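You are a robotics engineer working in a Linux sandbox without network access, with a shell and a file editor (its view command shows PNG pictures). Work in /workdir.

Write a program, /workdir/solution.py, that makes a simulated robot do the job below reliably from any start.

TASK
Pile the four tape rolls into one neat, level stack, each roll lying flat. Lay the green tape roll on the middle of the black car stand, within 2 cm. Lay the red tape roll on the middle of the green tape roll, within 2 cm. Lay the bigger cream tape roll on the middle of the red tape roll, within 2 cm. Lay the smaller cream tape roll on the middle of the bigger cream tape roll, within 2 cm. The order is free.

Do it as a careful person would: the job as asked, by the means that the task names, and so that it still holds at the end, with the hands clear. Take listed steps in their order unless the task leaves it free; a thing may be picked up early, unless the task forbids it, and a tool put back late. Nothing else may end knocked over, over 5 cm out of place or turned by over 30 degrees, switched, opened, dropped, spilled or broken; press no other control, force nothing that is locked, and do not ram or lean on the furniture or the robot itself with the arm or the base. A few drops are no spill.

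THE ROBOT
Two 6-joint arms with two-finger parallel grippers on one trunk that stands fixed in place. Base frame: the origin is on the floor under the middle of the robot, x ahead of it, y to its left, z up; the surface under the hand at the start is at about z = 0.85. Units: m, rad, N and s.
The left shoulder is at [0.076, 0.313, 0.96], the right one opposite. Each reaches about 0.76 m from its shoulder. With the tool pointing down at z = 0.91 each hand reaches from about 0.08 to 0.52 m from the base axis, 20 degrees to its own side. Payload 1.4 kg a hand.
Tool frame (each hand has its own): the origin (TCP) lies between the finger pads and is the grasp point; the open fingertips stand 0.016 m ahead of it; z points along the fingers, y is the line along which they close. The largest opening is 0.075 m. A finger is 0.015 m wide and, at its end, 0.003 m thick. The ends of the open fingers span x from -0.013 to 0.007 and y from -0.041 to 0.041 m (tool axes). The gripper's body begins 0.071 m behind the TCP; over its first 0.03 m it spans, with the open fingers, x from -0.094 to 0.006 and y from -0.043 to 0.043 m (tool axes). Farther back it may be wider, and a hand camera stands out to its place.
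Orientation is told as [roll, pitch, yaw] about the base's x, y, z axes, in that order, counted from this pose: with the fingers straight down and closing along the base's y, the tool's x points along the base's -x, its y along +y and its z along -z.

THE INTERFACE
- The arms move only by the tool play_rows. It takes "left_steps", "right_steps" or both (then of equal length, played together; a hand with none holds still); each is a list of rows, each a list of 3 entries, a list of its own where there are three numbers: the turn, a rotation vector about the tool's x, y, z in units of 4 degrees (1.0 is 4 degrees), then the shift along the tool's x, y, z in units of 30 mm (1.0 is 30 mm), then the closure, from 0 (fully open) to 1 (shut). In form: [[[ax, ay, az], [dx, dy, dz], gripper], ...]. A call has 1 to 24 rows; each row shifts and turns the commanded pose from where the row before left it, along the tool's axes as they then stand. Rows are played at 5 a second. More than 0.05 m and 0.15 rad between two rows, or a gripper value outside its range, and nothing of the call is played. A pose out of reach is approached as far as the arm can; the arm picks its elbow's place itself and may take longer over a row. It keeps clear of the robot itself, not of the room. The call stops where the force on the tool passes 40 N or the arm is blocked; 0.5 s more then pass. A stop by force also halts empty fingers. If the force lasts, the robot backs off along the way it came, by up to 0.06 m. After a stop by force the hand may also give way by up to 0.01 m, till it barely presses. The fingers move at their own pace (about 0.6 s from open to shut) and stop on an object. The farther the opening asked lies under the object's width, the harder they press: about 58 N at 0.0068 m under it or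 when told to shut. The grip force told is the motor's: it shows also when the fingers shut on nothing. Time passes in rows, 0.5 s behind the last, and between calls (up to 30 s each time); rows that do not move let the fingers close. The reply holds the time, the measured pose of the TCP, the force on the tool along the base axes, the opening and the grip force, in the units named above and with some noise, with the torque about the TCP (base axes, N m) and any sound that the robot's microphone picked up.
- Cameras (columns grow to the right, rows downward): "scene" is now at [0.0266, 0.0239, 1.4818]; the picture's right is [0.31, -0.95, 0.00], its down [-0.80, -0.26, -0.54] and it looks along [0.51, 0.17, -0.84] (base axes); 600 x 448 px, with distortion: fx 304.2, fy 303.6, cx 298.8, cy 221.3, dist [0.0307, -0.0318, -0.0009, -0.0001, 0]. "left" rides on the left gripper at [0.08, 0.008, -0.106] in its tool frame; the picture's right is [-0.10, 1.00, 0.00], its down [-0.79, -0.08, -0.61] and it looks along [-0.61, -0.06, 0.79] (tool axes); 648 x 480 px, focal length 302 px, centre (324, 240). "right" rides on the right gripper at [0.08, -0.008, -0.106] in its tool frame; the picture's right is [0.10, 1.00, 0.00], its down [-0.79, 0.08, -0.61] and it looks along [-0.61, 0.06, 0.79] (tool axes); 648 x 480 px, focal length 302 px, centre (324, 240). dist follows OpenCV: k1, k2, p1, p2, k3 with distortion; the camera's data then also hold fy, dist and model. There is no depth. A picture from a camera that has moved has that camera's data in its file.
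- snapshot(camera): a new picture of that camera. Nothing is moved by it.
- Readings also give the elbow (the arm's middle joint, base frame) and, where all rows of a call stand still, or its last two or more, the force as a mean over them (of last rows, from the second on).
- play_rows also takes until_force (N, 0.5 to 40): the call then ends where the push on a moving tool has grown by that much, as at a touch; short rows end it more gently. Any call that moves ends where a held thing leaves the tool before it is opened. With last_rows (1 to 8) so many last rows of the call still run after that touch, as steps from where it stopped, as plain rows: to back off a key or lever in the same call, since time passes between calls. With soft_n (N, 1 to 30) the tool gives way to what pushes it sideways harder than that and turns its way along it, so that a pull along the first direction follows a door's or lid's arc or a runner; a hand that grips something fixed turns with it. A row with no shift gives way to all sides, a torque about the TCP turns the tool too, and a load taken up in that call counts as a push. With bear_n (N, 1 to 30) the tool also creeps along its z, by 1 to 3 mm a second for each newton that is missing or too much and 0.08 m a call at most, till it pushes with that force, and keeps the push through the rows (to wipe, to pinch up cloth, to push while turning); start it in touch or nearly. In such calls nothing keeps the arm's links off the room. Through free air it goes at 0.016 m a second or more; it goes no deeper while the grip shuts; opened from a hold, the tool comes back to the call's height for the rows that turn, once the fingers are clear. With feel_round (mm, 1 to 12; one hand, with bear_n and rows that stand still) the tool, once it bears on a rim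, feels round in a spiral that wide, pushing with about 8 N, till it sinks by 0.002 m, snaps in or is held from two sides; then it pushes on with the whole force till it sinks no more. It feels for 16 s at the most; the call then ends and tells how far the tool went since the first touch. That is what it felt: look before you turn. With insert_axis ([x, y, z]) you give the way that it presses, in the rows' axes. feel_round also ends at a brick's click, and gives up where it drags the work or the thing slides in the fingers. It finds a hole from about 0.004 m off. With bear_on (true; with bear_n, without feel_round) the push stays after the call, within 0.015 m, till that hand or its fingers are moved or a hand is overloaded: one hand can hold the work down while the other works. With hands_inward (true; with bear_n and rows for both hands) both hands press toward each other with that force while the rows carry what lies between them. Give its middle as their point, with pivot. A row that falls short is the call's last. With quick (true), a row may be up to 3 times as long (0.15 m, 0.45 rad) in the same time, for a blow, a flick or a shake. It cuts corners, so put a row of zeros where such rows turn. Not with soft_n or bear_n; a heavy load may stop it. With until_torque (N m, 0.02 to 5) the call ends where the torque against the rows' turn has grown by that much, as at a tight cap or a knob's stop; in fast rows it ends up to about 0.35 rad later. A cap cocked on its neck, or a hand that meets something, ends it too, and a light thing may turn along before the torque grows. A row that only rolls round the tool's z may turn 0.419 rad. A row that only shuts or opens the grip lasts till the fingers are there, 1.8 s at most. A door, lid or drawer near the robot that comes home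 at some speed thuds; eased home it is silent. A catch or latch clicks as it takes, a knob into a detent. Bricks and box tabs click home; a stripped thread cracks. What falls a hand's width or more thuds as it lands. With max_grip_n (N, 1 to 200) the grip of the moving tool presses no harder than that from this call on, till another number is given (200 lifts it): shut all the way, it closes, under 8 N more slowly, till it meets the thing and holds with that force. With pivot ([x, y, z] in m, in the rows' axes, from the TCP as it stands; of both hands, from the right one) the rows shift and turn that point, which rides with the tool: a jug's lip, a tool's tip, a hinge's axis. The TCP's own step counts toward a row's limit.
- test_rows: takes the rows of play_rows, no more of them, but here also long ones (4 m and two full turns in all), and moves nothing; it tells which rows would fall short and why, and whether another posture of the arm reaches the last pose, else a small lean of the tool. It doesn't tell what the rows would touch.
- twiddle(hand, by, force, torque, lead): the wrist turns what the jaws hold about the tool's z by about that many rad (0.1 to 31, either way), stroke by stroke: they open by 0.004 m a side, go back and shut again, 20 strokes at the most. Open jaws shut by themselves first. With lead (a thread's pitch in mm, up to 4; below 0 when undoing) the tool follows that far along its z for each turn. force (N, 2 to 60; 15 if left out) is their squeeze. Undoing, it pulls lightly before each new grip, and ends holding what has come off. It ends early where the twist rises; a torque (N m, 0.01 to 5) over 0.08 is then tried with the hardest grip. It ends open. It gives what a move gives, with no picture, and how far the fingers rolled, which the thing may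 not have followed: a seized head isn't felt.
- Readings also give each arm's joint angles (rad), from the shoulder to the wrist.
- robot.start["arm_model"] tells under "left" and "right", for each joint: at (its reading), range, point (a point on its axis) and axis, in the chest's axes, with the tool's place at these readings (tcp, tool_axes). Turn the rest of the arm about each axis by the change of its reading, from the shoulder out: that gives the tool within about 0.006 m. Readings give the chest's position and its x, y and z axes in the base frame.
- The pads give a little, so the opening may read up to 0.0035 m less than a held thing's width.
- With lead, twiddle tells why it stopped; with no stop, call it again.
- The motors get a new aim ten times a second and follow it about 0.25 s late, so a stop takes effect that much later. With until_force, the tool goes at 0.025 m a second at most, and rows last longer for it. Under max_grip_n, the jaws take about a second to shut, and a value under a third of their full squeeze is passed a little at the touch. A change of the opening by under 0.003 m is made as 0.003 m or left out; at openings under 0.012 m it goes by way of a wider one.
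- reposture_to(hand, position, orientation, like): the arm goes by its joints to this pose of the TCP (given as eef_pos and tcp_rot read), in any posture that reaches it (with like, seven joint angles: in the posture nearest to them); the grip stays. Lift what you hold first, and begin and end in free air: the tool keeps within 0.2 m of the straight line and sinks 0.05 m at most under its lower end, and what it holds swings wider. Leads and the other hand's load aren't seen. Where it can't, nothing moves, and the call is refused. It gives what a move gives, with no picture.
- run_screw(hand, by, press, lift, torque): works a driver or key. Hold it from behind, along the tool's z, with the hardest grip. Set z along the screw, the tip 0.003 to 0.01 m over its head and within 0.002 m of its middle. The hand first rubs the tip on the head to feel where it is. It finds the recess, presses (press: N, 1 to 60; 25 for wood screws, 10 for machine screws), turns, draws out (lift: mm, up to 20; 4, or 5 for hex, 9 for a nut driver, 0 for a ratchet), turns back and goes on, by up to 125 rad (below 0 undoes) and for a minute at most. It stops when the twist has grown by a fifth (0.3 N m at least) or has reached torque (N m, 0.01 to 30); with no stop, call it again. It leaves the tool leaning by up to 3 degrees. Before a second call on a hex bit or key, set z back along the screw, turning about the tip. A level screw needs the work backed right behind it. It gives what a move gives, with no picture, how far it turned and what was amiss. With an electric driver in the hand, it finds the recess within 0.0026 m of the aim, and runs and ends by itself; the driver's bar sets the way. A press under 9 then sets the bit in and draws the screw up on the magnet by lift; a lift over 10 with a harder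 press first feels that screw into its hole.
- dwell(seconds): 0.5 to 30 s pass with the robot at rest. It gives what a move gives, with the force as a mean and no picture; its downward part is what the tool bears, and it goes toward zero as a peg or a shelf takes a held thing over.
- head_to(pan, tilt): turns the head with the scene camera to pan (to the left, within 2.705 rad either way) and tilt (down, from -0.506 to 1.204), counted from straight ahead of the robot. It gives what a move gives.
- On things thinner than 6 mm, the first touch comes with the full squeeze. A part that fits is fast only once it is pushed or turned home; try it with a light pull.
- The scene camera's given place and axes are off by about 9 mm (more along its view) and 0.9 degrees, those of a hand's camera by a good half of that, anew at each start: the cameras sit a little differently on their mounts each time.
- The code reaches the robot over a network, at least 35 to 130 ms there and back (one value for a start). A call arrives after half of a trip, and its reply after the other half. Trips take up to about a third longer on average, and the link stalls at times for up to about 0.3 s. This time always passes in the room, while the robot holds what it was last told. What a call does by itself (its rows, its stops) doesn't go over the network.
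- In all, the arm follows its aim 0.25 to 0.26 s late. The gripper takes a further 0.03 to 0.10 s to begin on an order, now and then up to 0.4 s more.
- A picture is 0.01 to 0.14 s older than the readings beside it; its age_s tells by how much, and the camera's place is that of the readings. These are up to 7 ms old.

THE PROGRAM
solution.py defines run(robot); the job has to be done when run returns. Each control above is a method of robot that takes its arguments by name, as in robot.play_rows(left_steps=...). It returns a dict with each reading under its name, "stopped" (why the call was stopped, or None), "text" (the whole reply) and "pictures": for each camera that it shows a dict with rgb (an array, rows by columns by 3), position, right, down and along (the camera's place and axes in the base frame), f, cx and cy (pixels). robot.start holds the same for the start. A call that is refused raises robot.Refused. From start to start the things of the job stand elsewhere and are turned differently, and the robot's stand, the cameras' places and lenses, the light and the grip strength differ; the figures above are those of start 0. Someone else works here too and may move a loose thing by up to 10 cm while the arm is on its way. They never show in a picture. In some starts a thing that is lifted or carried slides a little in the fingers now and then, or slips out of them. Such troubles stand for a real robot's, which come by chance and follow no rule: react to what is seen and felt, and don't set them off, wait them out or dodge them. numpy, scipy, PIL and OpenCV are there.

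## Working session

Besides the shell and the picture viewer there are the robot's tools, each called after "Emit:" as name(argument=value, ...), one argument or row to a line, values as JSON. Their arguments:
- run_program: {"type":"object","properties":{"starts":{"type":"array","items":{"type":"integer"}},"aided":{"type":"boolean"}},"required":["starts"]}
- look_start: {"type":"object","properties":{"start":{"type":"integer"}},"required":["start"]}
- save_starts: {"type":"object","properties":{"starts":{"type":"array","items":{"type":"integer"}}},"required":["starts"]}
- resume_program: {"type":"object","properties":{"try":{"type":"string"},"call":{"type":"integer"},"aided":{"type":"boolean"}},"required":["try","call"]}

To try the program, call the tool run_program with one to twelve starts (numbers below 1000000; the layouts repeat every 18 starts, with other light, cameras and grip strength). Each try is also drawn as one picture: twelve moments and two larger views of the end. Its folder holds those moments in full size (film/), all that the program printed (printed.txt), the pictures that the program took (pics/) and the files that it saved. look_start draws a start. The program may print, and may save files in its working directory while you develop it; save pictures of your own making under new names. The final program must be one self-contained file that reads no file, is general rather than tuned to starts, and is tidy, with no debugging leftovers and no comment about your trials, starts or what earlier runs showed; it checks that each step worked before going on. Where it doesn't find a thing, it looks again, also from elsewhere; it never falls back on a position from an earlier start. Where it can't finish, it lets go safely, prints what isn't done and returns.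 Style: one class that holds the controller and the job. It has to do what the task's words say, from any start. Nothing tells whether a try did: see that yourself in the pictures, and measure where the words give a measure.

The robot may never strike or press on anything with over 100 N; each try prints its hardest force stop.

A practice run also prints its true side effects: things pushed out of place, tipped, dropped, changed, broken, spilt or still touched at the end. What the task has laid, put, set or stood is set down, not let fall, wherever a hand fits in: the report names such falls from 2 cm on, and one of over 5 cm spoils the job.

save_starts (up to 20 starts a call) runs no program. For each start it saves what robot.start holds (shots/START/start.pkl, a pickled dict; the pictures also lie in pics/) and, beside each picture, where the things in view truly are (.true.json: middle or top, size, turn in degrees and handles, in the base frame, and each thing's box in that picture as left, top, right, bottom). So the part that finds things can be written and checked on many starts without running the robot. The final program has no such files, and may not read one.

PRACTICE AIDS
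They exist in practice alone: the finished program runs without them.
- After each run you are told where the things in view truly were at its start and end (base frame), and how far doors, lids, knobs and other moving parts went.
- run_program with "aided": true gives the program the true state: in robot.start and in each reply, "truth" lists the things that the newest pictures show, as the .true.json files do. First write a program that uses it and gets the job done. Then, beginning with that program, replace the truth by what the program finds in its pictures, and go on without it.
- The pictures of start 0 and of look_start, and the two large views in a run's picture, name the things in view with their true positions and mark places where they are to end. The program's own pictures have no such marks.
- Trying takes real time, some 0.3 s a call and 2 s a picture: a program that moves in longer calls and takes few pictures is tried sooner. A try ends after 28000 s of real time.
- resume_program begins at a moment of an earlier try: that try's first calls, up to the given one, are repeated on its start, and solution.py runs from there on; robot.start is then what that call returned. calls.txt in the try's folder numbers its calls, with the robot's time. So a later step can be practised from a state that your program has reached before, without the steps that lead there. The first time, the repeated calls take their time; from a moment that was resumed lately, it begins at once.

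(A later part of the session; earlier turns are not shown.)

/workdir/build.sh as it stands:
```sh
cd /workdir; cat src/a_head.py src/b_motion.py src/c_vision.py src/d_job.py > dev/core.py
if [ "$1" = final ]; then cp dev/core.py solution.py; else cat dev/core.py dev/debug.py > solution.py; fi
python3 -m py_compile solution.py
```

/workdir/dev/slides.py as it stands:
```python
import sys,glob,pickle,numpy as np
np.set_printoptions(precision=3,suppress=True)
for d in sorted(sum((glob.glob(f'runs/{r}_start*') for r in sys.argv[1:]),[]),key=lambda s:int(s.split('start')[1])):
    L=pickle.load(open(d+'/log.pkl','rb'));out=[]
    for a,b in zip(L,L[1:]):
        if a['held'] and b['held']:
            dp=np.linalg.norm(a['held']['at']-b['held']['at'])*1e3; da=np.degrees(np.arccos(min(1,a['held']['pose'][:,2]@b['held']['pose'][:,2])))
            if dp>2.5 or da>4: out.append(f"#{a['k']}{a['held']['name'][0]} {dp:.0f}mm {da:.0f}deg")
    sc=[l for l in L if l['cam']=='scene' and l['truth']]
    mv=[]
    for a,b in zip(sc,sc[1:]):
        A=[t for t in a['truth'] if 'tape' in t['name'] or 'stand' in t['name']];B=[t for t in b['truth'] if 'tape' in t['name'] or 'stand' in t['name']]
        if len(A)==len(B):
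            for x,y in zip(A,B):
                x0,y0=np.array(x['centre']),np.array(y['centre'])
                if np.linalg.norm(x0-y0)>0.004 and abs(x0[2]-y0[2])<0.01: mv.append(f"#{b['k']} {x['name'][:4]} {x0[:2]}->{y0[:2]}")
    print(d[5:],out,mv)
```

```bash
cd /workdir && sh build.sh && python3 dev/smoke.py 14 2>&1 | tail -5; cat dev/debug.py; cat dev/sum.py; ls runs
```

```text
Looking again: the fingers don't get round the green roll.
Looking again: the fingers don't get round the green roll.
Looking again: the fingers don't get round the green roll.
Not done: laying the green roll, the red roll, the big cream roll, the small cream roll.
calls 120


# ---------------- development only
import pickle, time, builtins, traceback
_out=open('out.txt','w')
def print(*a):
    builtins.print(*a,file=_out,flush=True)
np.set_printoptions(precision=4,suppress=True,linewidth=170)
class Spy:
    def __init__(s,r): s.r=r; s.start=r.start; s.Refused=r.Refused; s.n=0; s.truth=r.start.get('truth')
    def __getattr__(s,k):
        def f(**kw):
            o=getattr(s.r,k)(**kw); s.n+=1
            if o.get('truth'): s.truth=o['truth']
            for l in o['text'].split('\n'):
                if not l.startswith(('left_','right_','time','chest','head pan','taken','left joints','right joints')): print('   !!',s.n,l[:230])
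            if o.get('stopped'): print('   !! stopped',o['stopped'])
            return o
        return f
mm=lambda v:np.round(np.asarray(v)*1e3,1)
class Debug(TapeStacker):
    log=[];k=0
    def look(s,c):
        v=super().look(c); s.k+=1; v['k']=s.k; v['drawn']=np.clip(v['image'][...,::-1]*190,0,255).astype(np.uint8).copy()
        tr=[(t['name'][:1],*t['centre']) for t in (s.robot.truth or []) if 'tape' in t['name'] or 'stand' in t['name']]
        print(f" #{s.k} call {s.robot.n} t={s.state['time']:.0f} {c}", (f"tcp {v['tcp']} F {s.state[c+'_force']} gap {v['gap']}" if c!='scene' else tr))
        s.log.append(dict(k=s.k,cam=c,state={k:x for k,x in s.state.items() if k not in('pictures','truth')},hands=pickle.loads(pickle.dumps(s.hands)),held=pickle.loads(pickle.dumps(s.held)),things=pickle.loads(pickle.dumps(s.things)),stack=list(s.stack),shifts=list(s.scene_shifts),truth=s.robot.truth))
        s.draw(v,None); return v
    def draw(s,v,t,col=(255,0,255)):
        if t:
            P=s.outline(v,t)[0];u=s.project(v,P);ok=s.visible(v,P[None],u[None])[0]
            for x in u[ok]: cv2.circle(v['drawn'],tuple(np.round(x).astype(int).tolist()),0,col)
        cv2.putText(v['drawn'],str(v['k']),(5,25),0,0.8,(0,255,255),2)
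        cv2.imwrite('v%03d.jpg'%v['k'],v['drawn'])
    def sight(s,v,name,reach=None,**kw):
        k=s.things[name]['at']; t=super().sight(v,name,reach,**kw); s.draw(v,t)
        h=s.hands[v['side']]
        print(f"    {name}: {t['at']} d {mm(t['at']-k)} sl {np.degrees(slant(t)):.0f} sup {t['support']:.2f} shown {t['shown']:.2f} sc {t.get('score',0):.2f} lean {np.degrees(turn_vector(h['lean'])).round(1)}", ('mount %s'%mm(h['mount_shifts'][-1]) if reach and h['mount_shifts'] else ''))
        return t
    def sight_held(s,v):
        t=super().sight_held(v); s.draw(v,t,(255,255,0))
        print(f"    held {t['at']} in tool {mm(s.held['at'])} n {s.held['pose'][:,2].round(3)} tilt {np.degrees(np.arccos(t['pose'][2,2])):.1f} sup {t['support']:.2f}")
        return t
    def read_scene(s,v):
        seen=super().read_scene(v)
        for n in seen: s.draw(v,s.things[n])
        print('    scene',len(s.stack),' | '.join(f"{n[:5]} {s.things[n]['at'].round(3)} {s.things[n].get('score',0):.2f}/{s.things[n].get('support',0):.2f}" for n in [STAND]+ORDER if n in seen))
        return seen
    def plan_pick(s,name,sides):
        r=super().plan_pick(name,sides); print('  plan',name,r[0],'tilt %.0f'%np.degrees(np.arccos(-r[1][2,2])),'swing %.0f'%np.degrees(np.arctan2(r[1][1,2],r[1][0,2])-s.bearing(r[0],s.things[name]['at']))); return r
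    def plan_place(s,side,name,aside):
        r=super().plan_place(side,name,aside); print('  place',r); return r
    def nudge(s,side,position,axes,**kw):
        n=s.robot.n; super().nudge(side,position,axes,**kw); e=s.read_pose(side)[0]-position
        print(f"    nudge {s.robot.n-n} err {mm(e)} spare {s.posture(side,*s.pose(side))[0]*1e3:.0f} F {s.state[side+'_force']}")
    def drag_nearer(s,side,name):
        print('  !! drag',side,name); super().drag_nearer(side,name)
    plays=[]
    def play(s,side,aims):
        a0=s.hands[side]['aim'];r0=s.read_pose(side);q0=s.state[side+'_joint angles']
        try: super().play(side,aims)
        finally: s.plays.append((side,len(aims),a0,r0,aims,s.read_pose(side),s.state[side+'_force'],q0,s.state[side+'_joint angles'],s.robot.n,bool(s.held)))
    def set_gap(s,side,g):
        super().set_gap(side,g); print('  gap',g,'->',s.gap(side),s.state[side+'_grasp_force'])
MAX_ROUNDS=9
def run(robot):
    d=Debug(Spy(robot))
    try: d.do_job()
    except Exception: print(traceback.format_exc()); raise
    finally: pickle.dump(d.log,open('log.pkl','wb')); pickle.dump(d.plays,open('plays.pkl','wb'))
import sys,glob,re
for d in sorted(glob.glob(f'runs/{sys.argv[1]}_start*'),key=lambda s:int(s.split('start')[1])):
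    L=open(d+'/out.txt').read().split('\n')
    looks=sum(l.startswith(' #') for l in L)
    sup=lambda key:[float(re.search(r'sup ([\d.]+)',l).group(1)) for l in L if re.match(key,l)]
    h=sup(r'    held');o=sup(r'    (green|red|big|small|car)')
    offs=[re.search(r'(\d+) mm off its middle',l).group(1) for l in L if 'off its middle' in l]
    plans=[]
    for l in L:
        m=re.match(r'  plan (\w+).* (left|right) tilt (\d+) swing (-?\d+)',l)
        if m:
            if plans and plans[-1][0]==m.group(1)[0]: plans.pop()
            plans.append(m.group(1)[0]+':'+m.group(2)[0]+m.group(3)+'/'+m.group(4))
    print(d[5:],'looks',looks,'held sup %.2f'%min(h+[1]),'other %.2f'%min(o+[1]),'offs',','.join(offs),' '.join(plans),'DONE' if any('four rolls' in l for l in L) else 'NOT DONE')
    k='';n=0
    for l in L:
        if l.startswith(' #'): k=l.split()[0]
        if re.search('Looking again|!!|Not done|Trouble|Error|no longer|place .array',l) and n<int(sys.argv[2] if len(sys.argv)>2 else 8): print('     ',k,l.strip()[:170]); n+=1
002_start0
003_start0
004_start0
004_start3
005_start0
005_start3
005_start4
005_start8
006_start12
006_start13
006_start14
006_start17
007_start14
008_start14
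009_start14
010_start14
011_start1
011_start10
011_start11
011_start15
011_start16
011_start2
011_start5
011_start6
011_start7
011_start9
012_start14
012_start15
013_start14
013_start15
013_start24
013_start25
013_start27
013_start29
013_start32
013_start33
013_start35
013_start50
```

Emit:
run_program(
  starts=[14,15,24,32,33,50,25,27,29,35],
  aided=true,
)

```text
start 14: the program ran to its end; ended at 352 s after 250 calls; force stops 0; side effects: none; picture: runs/014_start14/film.png
truly, at the start (base frame, m): insulating tape middle [0.476, 0.16, 0.859], turned 9.0 degrees; car stand middle [0.479, -0.048, 0.876], turned 93.0 degrees; insulating tape middle [0.59, 0.207, 0.859], turned -16.0 degrees; masking tape roll middle [0.669, 0.219, 0.864], turned 148.0 degrees; lining tape roll middle [0.709, -0.086, 0.856], turned -17.0 degrees; front left wheel middle [0.737, -0.302, 0.88], turned to -0.0 degrees (shut 0.0, open 360.0); steering knuckle middle [0.742, -0.297, 0.881], turned to 0.0 degrees (shut 0.0, open 16.0); suspension arm middle [0.764, -0.278, 0.874], turned to -0.0 degrees (shut 0.0, open 7.0); servo lead middle [0.771, -0.363, 0.861], turned to -0.0 degrees (shut 0.0, open 50.0); suspension arm middle [0.805, -0.229, 0.874], turned to -0.0 degrees (shut 0.0, open 7.0); steering knuckle middle [0.818, -0.203, 0.881], turned to 0.0 degrees (shut 0.0, open 16.0); front right wheel middle [0.823, -0.198, 0.88], turned to 0.0 degrees (shut 0.0, open 360.0)
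truly, at the end (base frame, m): insulating tape middle [0.478, -0.049, 0.911], turned -12.0 degrees; car stand middle [0.479, -0.048, 0.876], turned 94.0 degrees; insulating tape middle [0.482, -0.051, 0.93], turned -53.0 degrees; masking tape roll middle [0.483, -0.05, 0.954], turned 106.0 degrees; lining tape roll middle [0.483, -0.051, 0.974], turned -6.0 degrees; spare wheel middle [0.615, 0.585, 0.863], turned -50.0 degrees; spare shock absorber middle [0.654, 0.488, 0.856], turned -78.0 degrees; spare wheel middle [0.6, 0.675, 0.863], turned -90.0 degrees
truly, parts that move: front left wheel turns from 0 (shut) to 360 (open) degrees: -0 at the start, -0 to -0 on the way, -0 at the end; steering knuckle turns from 0 (shut) to 16 (open) degrees: 0 at the start, 0 to 0 on the way, 0 at the end; suspension arm turns from 0 (shut) to 7 (open) degrees: -0 at the start, -0 to -0 on the way, -0 at the end; servo lead turns from 0 (shut) to 50 (open) degrees: -0 at the start, -0 to -0 on the way, -0 at the end; suspension arm turns from 0 (shut) to 7 (open) degrees: -0 at the start, -0 to -0 on the way, -0 at the end; steering knuckle turns from 0 (shut) to 16 (open) degrees: 0 at the start, 0 to 0 on the way, 0 at the end; front right wheel turns from 0 (shut) to 360 (open) degrees: 0 at the start, 0 to 0 on the way, 0 at the end; pickup wheel turns from 0 (shut) to 360 (open) degrees: -0 at the start, -0 to -0 on the way, -0 at the end

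start 15: the program ran to its end; ended at 228 s after 151 calls; force stops 0; side effects: none; picture: runs/014_start15/film.png
truly, at the start (base frame, m): insulating tape middle [0.363, 0.072, 0.859], turned -155.0 degrees; car stand middle [0.412, -0.06, 0.876], turned -61.0 degrees; insulating tape middle [0.546, 0.194, 0.859], turned 142.0 degrees; masking tape roll middle [0.658, 0.044, 0.864], turned 62.0 degrees; lining tape roll middle [0.693, -0.134, 0.856], turned -12.0 degrees; M3 by 10 screw middle [0.563, -0.285, 0.852], turned 40.0 degrees; M3 by 8 screw middle [0.576, -0.268, 0.852], turned -70.0 degrees; front left wheel middle [0.687, -0.402, 0.88], turned to -0.0 degrees (shut 0.0, open 360.0); steering knuckle middle [0.692, -0.397, 0.881], turned to 0.0 degrees (shut 0.0, open 16.0); suspension arm middle [0.714, -0.378, 0.874], turned to -0.0 degrees (shut 0.0, open 7.0); suspension arm middle [0.755, -0.329, 0.874], turned to -0.0 degrees (shut 0.0, open 7.0); M3 by 12 screw middle [0.655, -0.051, 0.852], turned -15.0 degrees; M3 by 8 screw middle [0.636, -0.022, 0.852], turned 70.0 degrees; steering knuckle middle [0.768, -0.303, 0.881], turned to 0.0 degrees (shut 0.0, open 16.0); front right wheel middle [0.773, -0.298, 0.88], turned to 0.0 degrees (shut 0.0, open 360.0); pickup wheel middle [0.743, -0.144, 0.878], turned to -0.0 degrees (shut 0.0, open 360.0)
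truly, at the end (base frame, m): insulating tape middle [0.409, -0.059, 0.911], turned -163.0 degrees; car stand middle [0.412, -0.06, 0.876], turned -61.0 degrees; insulating tape middle [0.407, -0.056, 0.93], turned 108.0 degrees; masking tape roll middle [0.405, -0.056, 0.954], turned 39.0 degrees; lining tape roll middle [0.407, -0.055, 0.974], turned 8.0 degrees; spare wheel middle [0.565, 0.485, 0.863], turned -50.0 degrees; spare wheel middle [0.55, 0.575, 0.863], turned -90.0 degrees; spare shock absorber middle [0.604, 0.388, 0.856], turned -78.0 degrees; spare wheel middle [0.645, 0.45, 0.863], turned 30.0 degrees; spare wheel middle [0.638, 0.555, 0.863], turned -10.0 degrees; spare shock absorber middle [0.663, 0.341, 0.856], turned -23.0 degrees; front left wheel middle [0.687, -0.402, 0.88], turned to -0.0 degrees (shut 0.0, open 360.0)
truly, parts that move: front left wheel turns from 0 (shut) to 360 (open) degrees: -0 at the start, -0 to -0 on the way, -0 at the end; steering knuckle turns from 0 (shut) to 16 (open) degrees: 0 at the start, 0 to 0 on the way, 0 at the end; suspension arm turns from 0 (shut) to 7 (open) degrees: -0 at the start, -0 to -0 on the way, -0 at the end; suspension arm turns from 0 (shut) to 7 (open) degrees: -0 at the start, -0 to -0 on the way, -0 at the end; steering knuckle turns from 0 (shut) to 16 (open) degrees: 0 at the start, 0 to 0 on the way, 0 at the end; front right wheel turns from 0 (shut) to 360 (open) degrees: 0 at the start, 0 to 0 on the way, 0 at the end; pickup wheel turns from 0 (shut) to 360 (open) degrees: -0 at the start, -0 to -0 on the way, -0 at the end; steering knuckle turns from 0 (shut) to 16 (open) degrees: 0 at the start, 0 to 0 on the way, 0 at the end

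start 24: the program ran to its end; ended at 250 s after 190 calls; force stops 0; side effects: none; picture: runs/014_start24/film.png
truly, at the start (base frame, m): insulating tape middle [0.384, 0.059, 0.859], turned -174.0 degrees; car stand middle [0.338, -0.126, 0.876], turned 144.0 degrees; insulating tape middle [0.527, 0.082, 0.859], turned 162.0 degrees; masking tape roll middle [0.622, 0.022, 0.864], turned 115.0 degrees; lining tape roll middle [0.686, -0.151, 0.856], turned 156.0 degrees; used cable tie middle [0.581, 0.313, 0.852], turned -70.0 degrees; spare shock absorber middle [0.605, 0.387, 0.856], turned -78.0 degrees; used cable tie middle [0.611, 0.302, 0.852], turned -20.0 degrees; used cable tie middle [0.641, 0.292, 0.852], turned 30.0 degrees; spare shock absorber middle [0.663, 0.341, 0.856], turned -23.0 degrees; spare wheel middle [0.55, 0.575, 0.863], turned -90.0 degrees; spare wheel middle [0.645, 0.45, 0.863], turned 30.0 degrees
truly, at the end (base frame, m): insulating tape middle [0.339, -0.125, 0.911], turned 169.0 degrees; car stand middle [0.338, -0.126, 0.876], turned 144.0 degrees; insulating tape middle [0.339, -0.125, 0.93], turned 130.0 degrees; masking tape roll middle [0.341, -0.126, 0.954], turned 88.0 degrees; lining tape roll middle [0.34, -0.126, 0.974], turned 175.0 degrees; spare wheel middle [0.565, 0.485, 0.863], turned -50.0 degrees; spare wheel middle [0.55, 0.575, 0.863], turned -90.0 degrees; spare shock absorber middle [0.605, 0.387, 0.856], turned -78.0 degrees; spare wheel middle [0.645, 0.45, 0.863], turned 30.0 degrees; spare wheel middle [0.638, 0.555, 0.863], turned -10.0 degrees; spare shock absorber middle [0.663, 0.341, 0.856], turned -23.0 degrees; front left wheel middle [0.687, -0.402, 0.88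], turned to -0.0 degrees (shut 0.0, open 360.0)
truly, parts that move: front left wheel turns from 0 (shut) to 360 (open) degrees: -0 at the start, -0 to -0 on the way, -0 at the end; pickup wheel turns from 0 (shut) to 360 (open) degrees: -0 at the start, -0 to -0 on the way, -0 at the end; pickup wheel turns from 0 (shut) to 360 (open) degrees: -0 at the start, -0 to -0 on the way, -0 at the end; pickup wheel turns from 0 (shut) to 360 (open) degrees: -0 at the start, -0 to -0 on the way, -0 at the end; steering knuckle turns from 0 (shut) to 16 (open) degrees: 0 at the start, 0 to 0 on the way, 0 at the end; front right wheel turns from 0 (shut) to 360 (open) degrees: 0 at the start, 0 to 0 on the way, 0 at the end; pickup wheel turns from 0 (shut) to 360 (open) degrees: -0 at the start, -0 to -0 on the way, -0 at the end; suspension arm turns from 0 (shut) to 7 (open) degrees: -0 at the start, -0 to -0 on the way, -0 at the end

start 32: the program ran to its end; ended at 290 s after 198 calls; force stops 0; side effects: none; picture: runs/014_start32/film.png
truly, at the start (base frame, m): insulating tape middle [0.476, 0.16, 0.859], turned 9.0 degrees; car stand middle [0.479, -0.048, 0.876], turned 93.0 degrees; insulating tape middle [0.59, 0.207, 0.859], turned -16.0 degrees; masking tape roll middle [0.669, 0.219, 0.864], turned 148.0 degrees; lining tape roll middle [0.709, -0.086, 0.856], turned -17.0 degrees; front left wheel middle [0.737, -0.302, 0.88], turned to -0.0 degrees (shut 0.0, open 360.0); steering knuckle middle [0.742, -0.297, 0.881], turned to 0.0 degrees (shut 0.0, open 16.0); suspension arm middle [0.764, -0.278, 0.874], turned to -0.0 degrees (shut 0.0, open 7.0); servo lead middle [0.771, -0.363, 0.861], turned to -0.0 degrees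 (shut 0.0, open 50.0); suspension arm middle [0.805, -0.229, 0.874], turned to -0.0 degrees (shut 0.0, open 7.0); steering knuckle middle [0.818, -0.203, 0.881], turned to 0.0 degrees (shut 0.0, open 16.0); front right wheel middle [0.823, -0.198, 0.88], turned to 0.0 degrees (shut 0.0, open 360.0)
truly, at the end (base frame, m): insulating tape middle [0.477, -0.049, 0.911], turned -11.0 degrees; car stand middle [0.479, -0.048, 0.876], turned 93.0 degrees; insulating tape middle [0.48, -0.051, 0.93], turned -45.0 degrees; masking tape roll middle [0.48, -0.051, 0.954], turned 109.0 degrees; lining tape roll middle [0.484, -0.049, 0.974], turned -4.0 degrees; spare wheel middle [0.615, 0.585, 0.863], turned -50.0 degrees; spare shock absorber middle [0.654, 0.488, 0.856], turned -78.0 degrees; spare wheel middle [0.6, 0.675, 0.863], turned -90.0 degrees
truly, parts that move: front left wheel turns from 0 (shut) to 360 (open) degrees: -0 at the start, -0 to -0 on the way, -0 at the end; steering knuckle turns from 0 (shut) to 16 (open) degrees: 0 at the start, 0 to 0 on the way, 0 at the end; suspension arm turns from 0 (shut) to 7 (open) degrees: -0 at the start, -0 to -0 on the way, -0 at the end; servo lead turns from 0 (shut) to 50 (open) degrees: -0 at the start, -0 to -0 on the way, -0 at the end; suspension arm turns from 0 (shut) to 7 (open) degrees: -0 at the start, -0 to -0 on the way, -0 at the end; steering knuckle turns from 0 (shut) to 16 (open) degrees: 0 at the start, 0 to 0 on the way, 0 at the end; front right wheel turns from 0 (shut) to 360 (open) degrees: 0 at the start, 0 to 0 on the way, 0 at the end; pickup wheel turns from 0 (shut) to 360 (open) degrees: -0 at the start, -0 to -0 on the way, -0 at the end

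start 33: the program ran to its end; ended at 268 s after 184 calls; force stops 0; side effects: none; picture: runs/014_start33/film.png
truly, at the start (base frame, m): insulating tape middle [0.363, 0.072, 0.859], turned -155.0 degrees; car stand middle [0.412, -0.06, 0.876], turned -61.0 degrees; insulating tape middle [0.546, 0.194, 0.859], turned 142.0 degrees; masking tape roll middle [0.658, 0.044, 0.864], turned 62.0 degrees; lining tape roll middle [0.693, -0.134, 0.856], turned -12.0 degrees; M3 by 10 screw middle [0.563, -0.285, 0.852], turned 40.0 degrees; used cable tie middle [0.581, 0.314, 0.852], turned -70.0 degrees; M3 by 8 screw middle [0.576, -0.268, 0.852], turned -70.0 degrees; spare wheel middle [0.565, 0.485, 0.863], turned -50.0 degrees; spare shock absorber middle [0.663, 0.341, 0.856], turned -23.0 degrees; spare wheel middle [0.55, 0.575, 0.863], turned -90.0 degrees; spare wheel middle [0.638, 0.555, 0.863], turned -10.0 degrees; M3 by 12 screw middle [0.655, -0.051, 0.852], turned -15.0 degrees; M3 by 8 screw middle [0.636, -0.022, 0.852], turned 70.0 degrees; steering knuckle middle [0.768, -0.303, 0.881], turned to 0.0 degrees (shut 0.0, open 16.0); front right wheel middle [0.773, -0.298, 0.88], turned to 0.0 degrees (shut 0.0, open 360.0)
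truly, at the end (base frame, m): insulating tape middle [0.412, -0.061, 0.911], turned -171.0 degrees; car stand middle [0.412, -0.06, 0.876], turned -61.0 degrees; insulating tape middle [0.409, -0.06, 0.93], turned 109.0 degrees; masking tape roll middle [0.408, -0.06, 0.954], turned 39.0 degrees; lining tape roll middle [0.41, -0.058, 0.974], turned 8.0 degrees; spare wheel middle [0.565, 0.485, 0.863], turned -50.0 degrees; spare wheel middle [0.55, 0.575, 0.863], turned -90.0 degrees; spare shock absorber middle [0.604, 0.388, 0.856], turned -78.0 degrees; spare wheel middle [0.645, 0.45, 0.863], turned 30.0 degrees; spare wheel middle [0.638, 0.555, 0.863], turned -10.0 degrees; spare shock absorber middle [0.663, 0.341, 0.856], turned -23.0 degrees; front left wheel middle [0.687, -0.402, 0.88], turned to -0.0 degrees (shut 0.0, open 360.0); steering knuckle middle [0.692, -0.397, 0.881], turned to 0.0 degrees (shut 0.0, open 16.0)
truly, parts that move: steering knuckle turns from 0 (shut) to 16 (open) degrees: 0 at the start, 0 to 0 on the way, 0 at the end; front right wheel turns from 0 (shut) to 360 (open) degrees: 0 at the start, 0 to 0 on the way, 0 at the end; pickup wheel turns from 0 (shut) to 360 (open) degrees: -0 at the start, -0 to -0 on the way, -0 at the end; front left wheel turns from 0 (shut) to 360 (open) degrees: -0 at the start, -0 to -0 on the way, -0 at the end; bench scale tare button slides from 0 (shut) to 2 (open) mm: -0 at the start, -0 to -0 on the way, -0 at the end; pickup wheel turns from 0 (shut) to 360 (open) degrees: -0 at the start, -0 to -0 on the way, -0 at the end; pickup wheel turns from 0 (shut) to 360 (open) degrees: -0 at the start, -0 to -0 on the way, -0 at the end; steering knuckle turns from 0 (shut) to 16 (open)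 degrees: 0 at the start, 0 to 0 on the way, 0 at the end

start 50: the program ran to its end; ended at 317 s after 220 calls; force stops 0; side effects: none; picture: runs/014_start50/film.png
truly, at the start (base frame, m): insulating tape middle [0.476, 0.16, 0.859], turned 9.0 degrees; car stand middle [0.479, -0.048, 0.876], turned 93.0 degrees; insulating tape middle [0.59, 0.207, 0.859], turned -16.0 degrees; masking tape roll middle [0.669, 0.219, 0.864], turned 148.0 degrees; lining tape roll middle [0.709, -0.086, 0.856], turned -17.0 degrees; front left wheel middle [0.737, -0.302, 0.88], turned to -0.0 degrees (shut 0.0, open 360.0); steering knuckle middle [0.742, -0.297, 0.881], turned to 0.0 degrees (shut 0.0, open 16.0); suspension arm middle [0.764, -0.278, 0.874], turned to -0.0 degrees (shut 0.0, open 7.0); servo lead middle [0.771, -0.363, 0.861], turned to -0.0 degrees (shut 0.0, open 50.0); suspension arm middle [0.805, -0.229, 0.874], turned to -0.0 degrees (shut 0.0, open 7.0); steering knuckle middle [0.818, -0.203, 0.881], turned to 0.0 degrees (shut 0.0, open 16.0); front right wheel middle [0.823, -0.198, 0.88], turned to 0.0 degrees (shut 0.0, open 360.0)
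truly, at the end (base frame, m): insulating tape middle [0.481, -0.05, 0.911], turned -44.0 degrees; car stand middle [0.479, -0.048, 0.876], turned 94.0 degrees; insulating tape middle [0.482, -0.049, 0.93], turned -46.0 degrees; masking tape roll middle [0.483, -0.049, 0.954], turned 107.0 degrees; lining tape roll middle [0.485, -0.048, 0.974], turned -7.0 degrees; spare wheel middle [0.615, 0.585, 0.863], turned -50.0 degrees; spare shock absorber middle [0.654, 0.488, 0.856], turned -78.0 degrees; spare wheel middle [0.6, 0.675, 0.863], turned -90.0 degrees
truly, parts that move: front left wheel turns from 0 (shut) to 360 (open) degrees: -0 at the start, -0 to -0 on the way, -0 at the end; steering knuckle turns from 0 (shut) to 16 (open) degrees: 0 at the start, 0 to 0 on the way, 0 at the end; suspension arm turns from 0 (shut) to 7 (open) degrees: -0 at the start, -0 to -0 on the way, -0 at the end; servo lead turns from 0 (shut) to 50 (open) degrees: -0 at the start, -0 to -0 on the way, -0 at the end; suspension arm turns from 0 (shut) to 7 (open) degrees: -0 at the start, -0 to -0 on the way, -0 at the end; steering knuckle turns from 0 (shut) to 16 (open) degrees: 0 at the start, 0 to 0 on the way, 0 at the end; front right wheel turns from 0 (shut) to 360 (open) degrees: 0 at the start, 0 to 0 on the way, 0 at the end; pickup wheel turns from 0 (shut) to 360 (open) degrees: -0 at the start, -0 to -0 on the way, -0 at the end

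start 25: the program ran to its end; ended at 220 s after 151 calls; force stops 0; side effects: none; picture: runs/014_start25/film.png
truly, at the start (base frame, m): insulating tape middle [0.444, 0.179, 0.859], turned -178.0 degrees; car stand middle [0.494, -0.036, 0.876], turned 83.0 degrees; insulating tape middle [0.586, 0.223, 0.859], turned -22.0 degrees; masking tape roll middle [0.681, 0.149, 0.864], turned 70.0 degrees; lining tape roll middle [0.646, -0.06, 0.856], turned -42.0 degrees; front left wheel middle [0.737, -0.302, 0.88], turned to -0.0 degrees (shut 0.0, open 360.0); suspension arm middle [0.764, -0.278, 0.874], turned to -0.0 degrees (shut 0.0, open 7.0); suspension arm middle [0.805, -0.229, 0.874], turned to -0.0 degrees (shut 0.0, open 7.0); spare wheel middle [0.615, 0.585, 0.863], turned -50.0 degrees; front right wheel middle [0.823, -0.198, 0.88], turned to 0.0 degrees (shut 0.0, open 360.0); used cable tie middle [0.631, 0.414, 0.852], turned -70.0 degrees; spare wheel middle [0.6, 0.675, 0.863], turned -90.0 degrees
truly, at the end (base frame, m): insulating tape middle [0.498, -0.037, 0.911], turned 158.0 degrees; car stand middle [0.494, -0.036, 0.876], turned 83.0 degrees; insulating tape middle [0.496, -0.037, 0.93], turned -51.0 degrees; masking tape roll middle [0.494, -0.034, 0.954], turned 44.0 degrees; lining tape roll middle [0.492, -0.035, 0.974], turned -59.0 degrees; spare wheel middle [0.615, 0.585, 0.863], turned -50.0 degrees; spare shock absorber middle [0.654, 0.488, 0.856], turned -78.0 degrees; spare wheel middle [0.6, 0.675, 0.863], turned -90.0 degrees
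truly, parts that move: front left wheel turns from 0 (shut) to 360 (open) degrees: -0 at the start, -0 to -0 on the way, -0 at the end; suspension arm turns from 0 (shut) to 7 (open) degrees: -0 at the start, -0 to -0 on the way, -0 at the end; suspension arm turns from 0 (shut) to 7 (open) degrees: -0 at the start, -0 to -0 on the way, -0 at the end; front right wheel turns from 0 (shut) to 360 (open) degrees: 0 at the start, 0 to 0 on the way, 0 at the end; pickup wheel turns from 0 (shut) to 360 (open) degrees: -0 at the start, -0 to -0 on the way, -0 at the end; pickup wheel turns from 0 (shut) to 360 (open) degrees: -0 at the start, -0 to -0 on the way, -0 at the end; suspension arm turns from 0 (shut) to 7 (open) degrees: -0 at the start, -0 to -0 on the way, -0 at the end; pickup wheel turns from 0 (shut) to 360 (open) degrees: -0 at the start, -0 to -0 on the way, -0 at the end

start 27: the program ran to its end; ended at 206 s after 145 calls; force stops 0; side effects: none; picture: runs/014_start27/film.png
truly, at the start (base frame, m): insulating tape middle [0.33, 0.12, 0.859], turned -51.0 degrees; car stand middle [0.382, -0.134, 0.876], turned 100.0 degrees; insulating tape middle [0.517, 0.11, 0.859], turned 158.0 degrees; masking tape roll middle [0.659, -0.07, 0.864], turned -41.0 degrees; lining tape roll middle [0.594, -0.012, 0.856], turned 176.0 degrees; M3 by 10 screw middle [0.563, -0.235, 0.852], turned 40.0 degrees; used cable tie middle [0.581, 0.364, 0.852], turned -70.0 degrees; M3 by 8 screw middle [0.576, -0.218, 0.852], turned -70.0 degrees; spare shock absorber middle [0.663, 0.391, 0.856], turned -23.0 degrees; spare wheel middle [0.565, 0.535, 0.863], turned -50.0 degrees; front left wheel middle [0.687, -0.352, 0.88], turned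 to -0.0 degrees (shut 0.0, open 360.0); suspension arm middle [0.714, -0.328, 0.874], turned to -0.0 degrees (shut 0.0, open 7.0); spare wheel middle [0.645, 0.5, 0.863], turned 30.0 degrees; spare wheel middle [0.55, 0.625, 0.863], turned -90.0 degrees; M3 by 8 screw middle [0.636, 0.028, 0.852], turned 70.0 degrees; steering knuckle middle [0.768, -0.253, 0.881], turned to 0.0 degrees (shut 0.0, open 16.0)
truly, at the end (base frame, m): insulating tape middle [0.384, -0.134, 0.911], turned -80.0 degrees; car stand middle [0.382, -0.134, 0.876], turned 100.0 degrees; insulating tape middle [0.384, -0.134, 0.93], turned 128.0 degrees; masking tape roll middle [0.384, -0.133, 0.954], turned -35.0 degrees; lining tape roll middle [0.387, -0.129, 0.974], turned 154.0 degrees; spare wheel middle [0.565, 0.535, 0.863], turned -50.0 degrees; spare shock absorber middle [0.604, 0.438, 0.856], turned -78.0 degrees; spare wheel middle [0.55, 0.625, 0.863], turned -90.0 degrees; M3 by 10 screw middle [0.563, -0.235, 0.852], turned 40.0 degrees; M3 by 8 screw middle [0.576, -0.218, 0.852], turned -70.0 degrees; spare wheel middle [0.645, 0.5, 0.863], turned 30.0 degrees; spare shock absorber middle [0.663, 0.391, 0.856], turned -23.0 degrees; spare wheel middle [0.638, 0.605, 0.863], turned -10.0 degrees; front left wheel middle [0.687, -0.352, 0.88], turned to -0.0 degrees (shut 0.0, open 360.0)
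truly, parts that move: front left wheel turns from 0 (shut) to 360 (open) degrees: -0 at the start, -0 to -0 on the way, -0 at the end; suspension arm turns from 0 (shut) to 7 (open) degrees: -0 at the start, -0 to -0 on the way, -0 at the end; steering knuckle turns from 0 (shut) to 16 (open) degrees: 0 at the start, 0 to 0 on the way, 0 at the end; front right wheel turns from 0 (shut) to 360 (open) degrees: 0 at the start, 0 to 0 on the way, 0 at the end; pickup wheel turns from 0 (shut) to 360 (open) degrees: -0 at the start, -0 to -0 on the way, -0 at the end; pickup wheel turns from 0 (shut) to 360 (open) degrees: -0 at the start, -0 to -0 on the way, -0 at the end; pickup wheel turns from 0 (shut) to 360 (open) degrees: -0 at the start, -0 to -0 on the way, -0 at the end; suspension arm turns from 0 (shut) to 7 (open) degrees: -0 at the start, -0 to -0 on the way, -0 at the end

start 29: the program ran to its end; ended at 243 s after 172 calls; force stops 0; side effects: none; picture: runs/014_start29/film.png
truly, at the start (base frame, m): insulating tape middle [0.385, 0.1, 0.859], turned 23.0 degrees; car stand middle [0.495, -0.162, 0.876], turned 168.0 degrees; insulating tape middle [0.568, 0.132, 0.859], turned -95.0 degrees; masking tape roll middle [0.6, -0.071, 0.864], turned 174.0 degrees; lining tape roll middle [0.618, -0.003, 0.856], turned -82.0 degrees; spare wheel middle [0.615, 0.485, 0.863], turned -50.0 degrees; spare wheel middle [0.6, 0.575, 0.863], turned -90.0 degrees; spare shock absorber middle [0.655, 0.387, 0.856], turned -78.0 degrees; used cable tie middle [0.631, 0.313, 0.852], turned -70.0 degrees
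truly, at the end (base frame, m): insulating tape middle [0.497, -0.164, 0.911], turned -11.0 degrees; car stand middle [0.495, -0.162, 0.876], turned 168.0 degrees; insulating tape middle [0.498, -0.166, 0.93], turned -123.0 degrees; masking tape roll middle [0.5, -0.165, 0.954], turned -166.0 degrees; lining tape roll middle [0.496, -0.165, 0.974], turned -81.0 degrees; spare wheel middle [0.615, 0.485, 0.863], turned -50.0 degrees; spare wheel middle [0.6, 0.575, 0.863], turned -90.0 degrees; spare shock absorber middle [0.655, 0.387, 0.856], turned -78.0 degrees
truly, parts that move: pickup wheel turns from 0 (shut) to 360 (open) degrees: -0 at the start, -0 to -0 on the way, -0 at the end; front left wheel turns from 0 (shut) to 360 (open) degrees: -0 at the start, -0 to -0 on the way, -0 at the end; suspension arm turns from 0 (shut) to 7 (open) degrees: -0 at the start, -0 to -0 on the way, -0 at the end; steering knuckle turns from 0 (shut) to 16 (open) degrees: 0 at the start, 0 to 0 on the way, 0 at the end; front right wheel turns from 0 (shut) to 360 (open) degrees: 0 at the start, 0 to 0 on the way, 0 at the end; servo lead turns from 0 (shut) to 50 (open) degrees: -0 at the start, -0 to -0 on the way, -0 at the end; suspension arm turns from 0 (shut) to 7 (open) degrees: -0 at the start, -0 to -0 on the way, -0 at the end; suspension arm turns from 0 (shut) to 7 (open) degrees: -0 at the start, -0 to -0 on the way, -0 at the end

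start 35: the program ran to its end; ended at 261 s after 177 calls; force stops 0; side effects: none; picture: runs/014_start35/film.png
truly, at the start (base frame, m): insulating tape middle [0.417, 0.208, 0.859], turned -127.0 degrees; car stand middle [0.434, 0.021, 0.876], turned 162.0 degrees; insulating tape middle [0.573, 0.176, 0.859], turned -96.0 degrees; masking tape roll middle [0.686, 0.15, 0.864], turned -158.0 degrees; lining tape roll middle [0.678, -0.047, 0.856], turned -128.0 degrees; M3 by 10 screw middle [0.663, -0.185, 0.852], turned 40.0 degrees; front left wheel middle [0.787, -0.302, 0.88], turned to -0.0 degrees (shut 0.0, open 360.0); steering knuckle middle [0.792, -0.297, 0.881], turned to 0.0 degrees (shut 0.0, open 16.0); suspension arm middle [0.814, -0.278, 0.874], turned to -0.0 degrees (shut 0.0, open 7.0); servo lead middle [0.821, -0.363, 0.861], turned to -0.0 degrees (shut 0.0, open 50.0)
truly, at the end (base frame, m): insulating tape middle [0.435, 0.023, 0.911], turned -148.0 degrees; car stand middle [0.434, 0.021, 0.876], turned 162.0 degrees; insulating tape middle [0.437, 0.021, 0.93], turned -115.0 degrees; masking tape roll middle [0.436, 0.024, 0.954], turned 178.0 degrees; lining tape roll middle [0.438, 0.026, 0.974], turned -109.0 degrees
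truly, parts that move: front left wheel turns from 0 (shut) to 360 (open) degrees: -0 at the start, -0 to -0 on the way, -0 at the end; steering knuckle turns from 0 (shut) to 16 (open) degrees: 0 at the start, 0 to 0 on the way, 0 at the end; suspension arm turns from 0 (shut) to 7 (open) degrees: -0 at the start, -0 to -0 on the way, -0 at the end; servo lead turns from 0 (shut) to 50 (open) degrees: -0 at the start, -0 to -0 on the way, -0 at the end; pickup wheel turns from 0 (shut) to 360 (open) degrees: -0 at the start, -0 to -0 on the way, -0 at the end; pickup wheel turns from 0 (shut) to 360 (open) degrees: -0 at the start, -0 to -0 on the way, -0 at the end; pickup wheel turns from 0 (shut) to 360 (open) degrees: -0 at the start, -0 to -0 on the way, -0 at the end; front right wheel turns from 0 (shut) to 360 (open) degrees: 0 at the start, 0 to 0 on the way, 0 at the end
```

```bash
cd /workdir; python3 dev/sum.py 014 12; python3 dev/slides.py 014
```

```text
014_start14 looks 71 held sup 0.73 other 0.84 offs 2,4,0,1 g:l29/0 r:l29/0 b:l37/0 s:r52/0 DONE
      #22 !! 74 stopped in row 7 (left hand): the held thing left the tool; the commanded pose is now the measured one
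      #22 !! stopped stopped in row 7 (left hand): the held thing left the tool; the commanded pose is now the measured one
      #22 Looking again: the left arm stopped: stopped in row 7 (left hand): the held thing left the tool; the commanded pose is now the measured one.
      #22 Looking again: the red roll slipped out of the fingers.
      #52 !! drag right small cream roll
014_start15 looks 47 held sup 0.79 other 0.77 offs 3,3,2,1 g:l18/0 r:l24/0 b:l46/0 s:r50/0 DONE
014_start24 looks 57 held sup 0.72 other 0.75 offs 1,0,2,0 g:r12/0 r:l24/-0 b:l43/0 s:r43/0 DONE
014_start25 looks 46 held sup 0.76 other 0.77 offs 3,2,2,2 g:l29/0 r:l33/0 b:l43/0 s:r46/25 DONE
014_start27 looks 46 held sup 0.75 other 0.80 offs 1,1,2,5 g:r18/-0 r:l33/0 b:r48/0 s:l43/0 DONE
014_start29 looks 52 held sup 0.67 other 0.72 offs 3,2,1,2 g:r18/0 r:l48/0 b:r37/-25 s:r43/-12 DONE
014_start32 looks 57 held sup 0.81 other 0.63 offs 3,3,1,3 g:l29/0 r:l29/0 b:l33/0 s:r52/0 DONE
      #41 !! drag right small cream roll
014_start33 looks 56 held sup 0.76 other 0.77 offs 1,2,1,1 g:r12/0 r:l24/-0 b:l43/0 s:r52/-0 DONE
014_start35 looks 54 held sup 0.80 other 0.75 offs 1,3,3,3 g:l12/-0 r:l18/-0 b:l43/0 s:r52/0 DONE
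      #3 Looking again: the green roll is not where it was.
      #9 Looking again: the car stand is not where it was.
014_start50 looks 65 held sup 0.75 other 0.80 offs 2,2,1,1 g:l29/25 r:l29/0 b:l37/-0 s:r52/0 DONE
      #3 Looking again: the green roll is not where it was.
      #47 !! drag right small cream roll
014_start14 [] ['#23 insu [0.59  0.207]->[0.562 0.156]', '#57 lini [ 0.709 -0.086]->[ 0.681 -0.098]']
014_start15 ['#41s 3mm 2deg'] []
014_start24 ['#51s 4mm 1deg'] []
014_start25 ['#7g 3mm 2deg', '#17r 3mm 0deg', '#40s 3mm 1deg'] []
014_start27 ['#5g 3mm 0deg'] []
014_start29 ['#31b 5mm 0deg'] []
014_start32 ['#31b 4mm 0deg', '#51s 5mm 4deg', '#52s 8mm 1deg', '#53s 3mm 1deg'] ['#46 lini [ 0.709 -0.086]->[ 0.681 -0.097]']
014_start33 ['#32b 5mm 2deg'] []
014_start35 ['#8g 4mm 0deg', '#24r 6mm 1deg', '#35b 3mm 0deg', '#47s 4mm 1deg', '#48s 6mm 0deg'] ['#4 insu [0.417 0.208]->[0.505 0.163]']
014_start50 ['#41b 3mm 1deg', '#57s 7mm 4deg'] ['#4 insu [0.476 0.16 ]->[0.526 0.171]', '#52 lini [ 0.709 -0.086]->[ 0.68  -0.097]']
```

View /workdir/runs/014_start14/film.png

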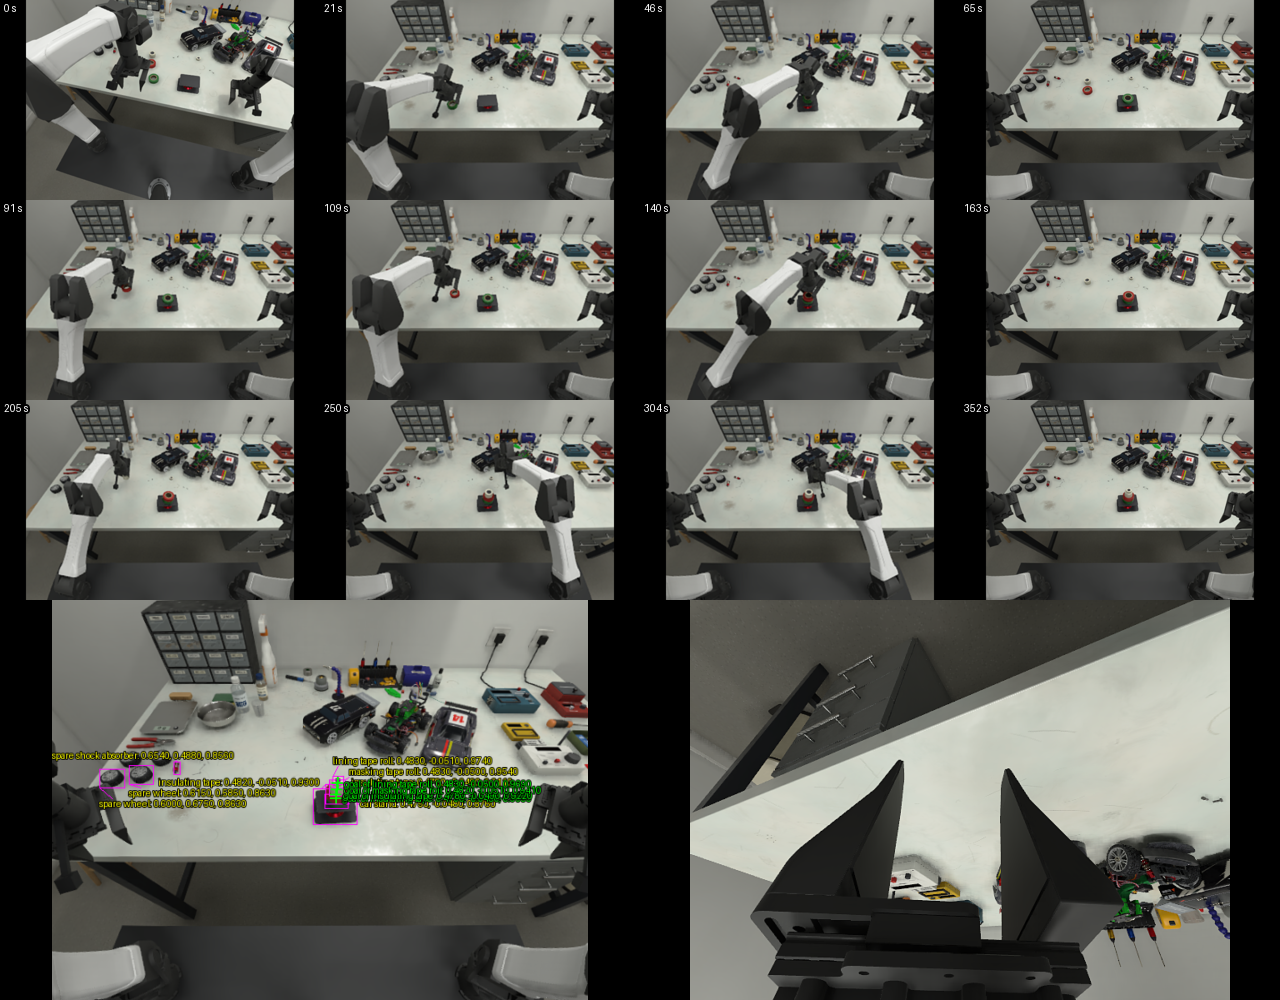

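```bash
cd /workdir && awk '/^ #21 /,/^ #26 /' runs/014_start14/out.txt | cut -c1-260; sed -n 70,82p runs/014_start14/calls.txt | cut -c1-200; cat runs/014_start14/printed.txt | head
```

```text
 #21 call 70 t=86 left tcp [0.5882 0.2067 0.8819] F [-0.1, -0.3, 1.2] gap 0.075
    red roll: [0.5922 0.2061 0.868 ] d [-0.3 -0.6 -0.3] sl 0 sup 0.97 shown 1.00 sc 0.92 lean [ 0.5  3.7 -0.3] 
  gap 0.0 -> 0.0607 16.6
 #22 call 73 t=91 left tcp [0.5864 0.2073 0.9066] F [-7.3, 0.6, -3.0] gap 0.0607
    held [0.5897 0.2065 0.8977] in tool [ 1.1 -0.1  9.5] n [-0.486 -0.003 -0.874] tilt 1.3 sup 0.96
  place (None, np.float64(-0.7174242842836633))
   !! 74 stopped in row 7 (left hand): the held thing left the tool; the commanded pose is now the measured one
   !! stopped stopped in row 7 (left hand): the held thing left the tool; the commanded pose is now the measured one
Looking again: the left arm stopped: stopped in row 7 (left hand): the held thing left the tool; the commanded pose is now the measured one.
Looking again: the red roll slipped out of the fingers.
 #23 call 78 t=101 scene [('i', 0.478, -0.049, 0.911), ('c', 0.479, -0.048, 0.876), ('i', 0.562, 0.156, 0.859), ('m', 0.669, 0.219, 0.864), ('l', 0.709, -0.086, 0.856)]
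    scene 1 car s [ 0.477 -0.062  0.902] 0.98/0.80 | green [ 0.476 -0.063  0.912] 0.00/0.00 | red r [0.563 0.148 0.86 ] 0.69/0.97 | big c [0.672 0.214 0.864] 0.73/0.82 | small [ 0.714 -0.102  0.856] 0.30/0.80
  plan red roll left tilt 29 swing 0
  gap 0.075 -> 0.075 0.1
 #24 call 81 t=109 left tcp [0.5342 0.1624 0.9498] F [-6.2, 3.2, -1.6] gap 0.075
    red roll: [0.5624 0.1486 0.8669] d [-0.2  0.2  7.4] sl 0 sup 0.96 shown 1.00 sc 0.95 lean [ 0.3  3.8 -0.2] mount [-7.6 -0.2  6.2]
  plan red roll left tilt 29 swing 0
    nudge 3 err [ 1.9 -1.2  4.1] spare 72 F [9.1, -2.0, 0.6]
 #25 call 86 t=115 left tcp [0.5608 0.1485 0.9083] F [9.1, -2.0, 0.6] gap 0.075
    red roll: [0.5642 0.1511 0.869 ] d [1.8 2.5 2.1] sl 0 sup 0.96 shown 1.00 sc 0.95 lean [ 0.4  3.7 -0.2] 
    nudge 2 err [ 0.7 -0.1  0.5] spare 72 F [2.4, -1.3, 1.2]
 #26 call 89 t=118 left tcp [0.5614 0.1518 0.9069] F [2.4, -1.3, 1.2] gap 0.075
70 86.5 s snapshot
71 88.9 s play_rows
72 90.6 s play_rows
73 90.7 s snapshot
74 93.6 s play_rows
75 95.7 s dwell
76 99.0 s play_rows
77 101.0 s play_rows
78 101.0 s snapshot
79 105.3 s play_rows
80 108.7 s play_rows
81 108.7 s snapshot
82 110.5 s play_rows
```

```bash
cd /workdir && awk '/^ #1 /,/^ #12 /' runs/014_start35/out.txt | cut -c1-260; cat dev/mont.py
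```

```text
 #1 call 6 t=8 scene [('i', 0.417, 0.208, 0.859), ('c', 0.434, 0.021, 0.876), ('i', 0.573, 0.176, 0.859), ('m', 0.686, 0.15, 0.864), ('l', 0.678, -0.047, 0.856)]
    scene 0 car s [0.416 0.016 0.903] 0.73/0.83 | green [0.403 0.209 0.86 ] 0.92/0.97 | red r [0.562 0.173 0.86 ] 0.72/0.97 | big c [0.678 0.144 0.864] 0.83/0.88 | small [ 0.666 -0.058  0.856] 0.54/0.78
  plan green roll left tilt 12 swing 0
  gap 0.075 -> 0.075 0.1
 #2 call 9 t=15 left tcp [0.3741 0.2178 0.9452] F [-4.6, 0.4, -1.1] gap 0.075
    green roll: [0.4166 0.2049 0.8588] d [14.  -4.4 -0.8] sl 0 sup 0.98 shown 1.00 sc 0.92 lean [-0.2  3.   0. ] mount [-1.4 -2.6  3.4]
  plan green roll left tilt 12 swing 0
    nudge 1 err [-0.6  0.5 -1. ] spare 144 F [-1.0, 0.6, 1.4]
 #3 call 12 t=18 left tcp [0.4144 0.2058 0.8943] F [-1.0, 0.6, 1.4] gap 0.075
Looking again: the green roll is not where it was.
 #4 call 15 t=23 scene [('i', 0.505, 0.163, 0.859), ('c', 0.434, 0.021, 0.876), ('i', 0.573, 0.176, 0.859), ('m', 0.686, 0.15, 0.864), ('l', 0.678, -0.047, 0.856)]
    scene 0 car s [0.43  0.012 0.903] 0.73/0.91 | green [0.507 0.157 0.86 ] 0.90/0.97 | red r [0.576 0.169 0.86 ] 0.64/0.98 | big c [0.692 0.14  0.864] 0.81/0.87 | small [ 0.68  -0.063  0.856] 0.51/0.80
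  plan green roll left tilt 12 swing 0
  gap 0.075 -> 0.075 0.1
 #5 call 18 t=30 left tcp [0.4808 0.1676 0.9485] F [-5.0, 2.1, -1.2] gap 0.075
    green roll: [0.5048 0.1587 0.861 ] d [-1.8  1.6  1.4] sl 0 sup 0.93 shown 1.00 sc 0.96 lean [-0.1  3.1  0. ] mount [-1.4 -2.6  3.3]
  plan green roll left tilt 12 swing -0
    nudge 1 err [ 0.5  0.5 -0.2] spare 54 F [0.3, 0.6, 1.8]
 #6 call 21 t=34 left tcp [0.5036 0.1598 0.8971] F [0.3, 0.6, 1.8] gap 0.075
    green roll: [0.5056 0.1579 0.8608] d [ 0.7 -0.8 -0.2] sl 0 sup 0.96 shown 1.00 sc 0.96 lean [-0.1  2.8  0. ] 
    nudge 1 err [0.4 0.8 0.5] spare 61 F [0.0, 1.0, 1.8]
 #7 call 23 t=36 left tcp [0.5042 0.1591 0.8727] F [0.0, 1.0, 1.8] gap 0.075
    green roll: [0.5054 0.1577 0.8612] d [-0.2 -0.2  0.3] sl 0 sup 0.99 shown 1.00 sc 0.96 lean [-0.2  2.5  0. ] 
  gap 0.0 -> 0.06 17.8
 #8 call 26 t=40 left tcp [0.5022 0.1592 0.903 ] F [-1.2, 0.9, -2.7] gap 0.06
    held [0.503  0.1589 0.8957] in tool [ 0.6 -0.1  7.3] n [-0.219 -0.001 -0.976] tilt 1.3 sup 0.86
  place (None, np.float64(-0.6605254185771375))
 #9 call 28 t=43 left tcp [0.4086 0.0298 0.9935] F [-2.6, 1.4, -1.4] gap 0.06
    held [0.4093 0.0292 0.9863] in tool [ 0.7 -0.1  7.2] n [-0.221 -0.002 -0.975] tilt 0.1 sup 0.87
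Looking again: the car stand is not where it was.
 #10 call 30 t=47 scene [('i', 0.391, 0.298, 0.967), ('c', 0.434, 0.021, 0.876), ('i', 0.573, 0.176, 0.859), ('m', 0.686, 0.15, 0.864), ('l', 0.678, -0.047, 0.856)]
    scene 0 car s [0.43  0.013 0.903] 0.74/0.88 | red r [0.575 0.17  0.86 ] 0.72/0.97 | big c [0.691 0.141 0.864] 0.84/0.87 | small [ 0.679 -0.062  0.856] 0.53/0.78
  place (None, np.float64(-0.6601746860817533))
 #11 call 32 t=53 left tcp [0.409  0.0307 0.9958] F [-5.3, 5.4, -3.0] gap 0.06
    held [0.4097 0.0301 0.9886] in tool [ 0.7 -0.1  7.2] n [-0.221 -0.001 -0.975] tilt 0.2 sup 0.87
    car stand: [0.4359 0.0141 0.906 ] d [6.4 1.  3.4] sl 0 sup 0.84 shown 0.64 sc 0.64 lean [-1.6  1.   0.4] mount [-1.4 -2.6  3.3]
    nudge 3 err [-2.7  0.8 -3.2] spare 24 F [0.3, -0.7, 1.2]
 #12 call 37 t=61 left tcp [0.4324 0.0163 0.9413] F [0.3, -0.7, 1.2] gap 0.06
import sys,cv2,numpy as np
d=sys.argv[1];ims=[]
for a in sys.argv[2:]:
    im=cv2.imread(f'runs/{d}/v{int(a):03d}.jpg')
    if im.shape[1]==600: c=im[90:330,140:460]
    else: c=im[100:340,164:484]
    c=cv2.resize(c,None,fx=1.6,fy=1.6,interpolation=cv2.INTER_CUBIC);cv2.putText(c,a,(5,25),0,.8,(0,255,255),2);ims.append(c)
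while len(ims)%3 and len(ims)>3: ims.append(ims[0]*0)
cv2.imwrite('/tmp/h.png',np.vstack([np.hstack(ims[i:i+3]) for i in range(0,len(ims),3)]))
```

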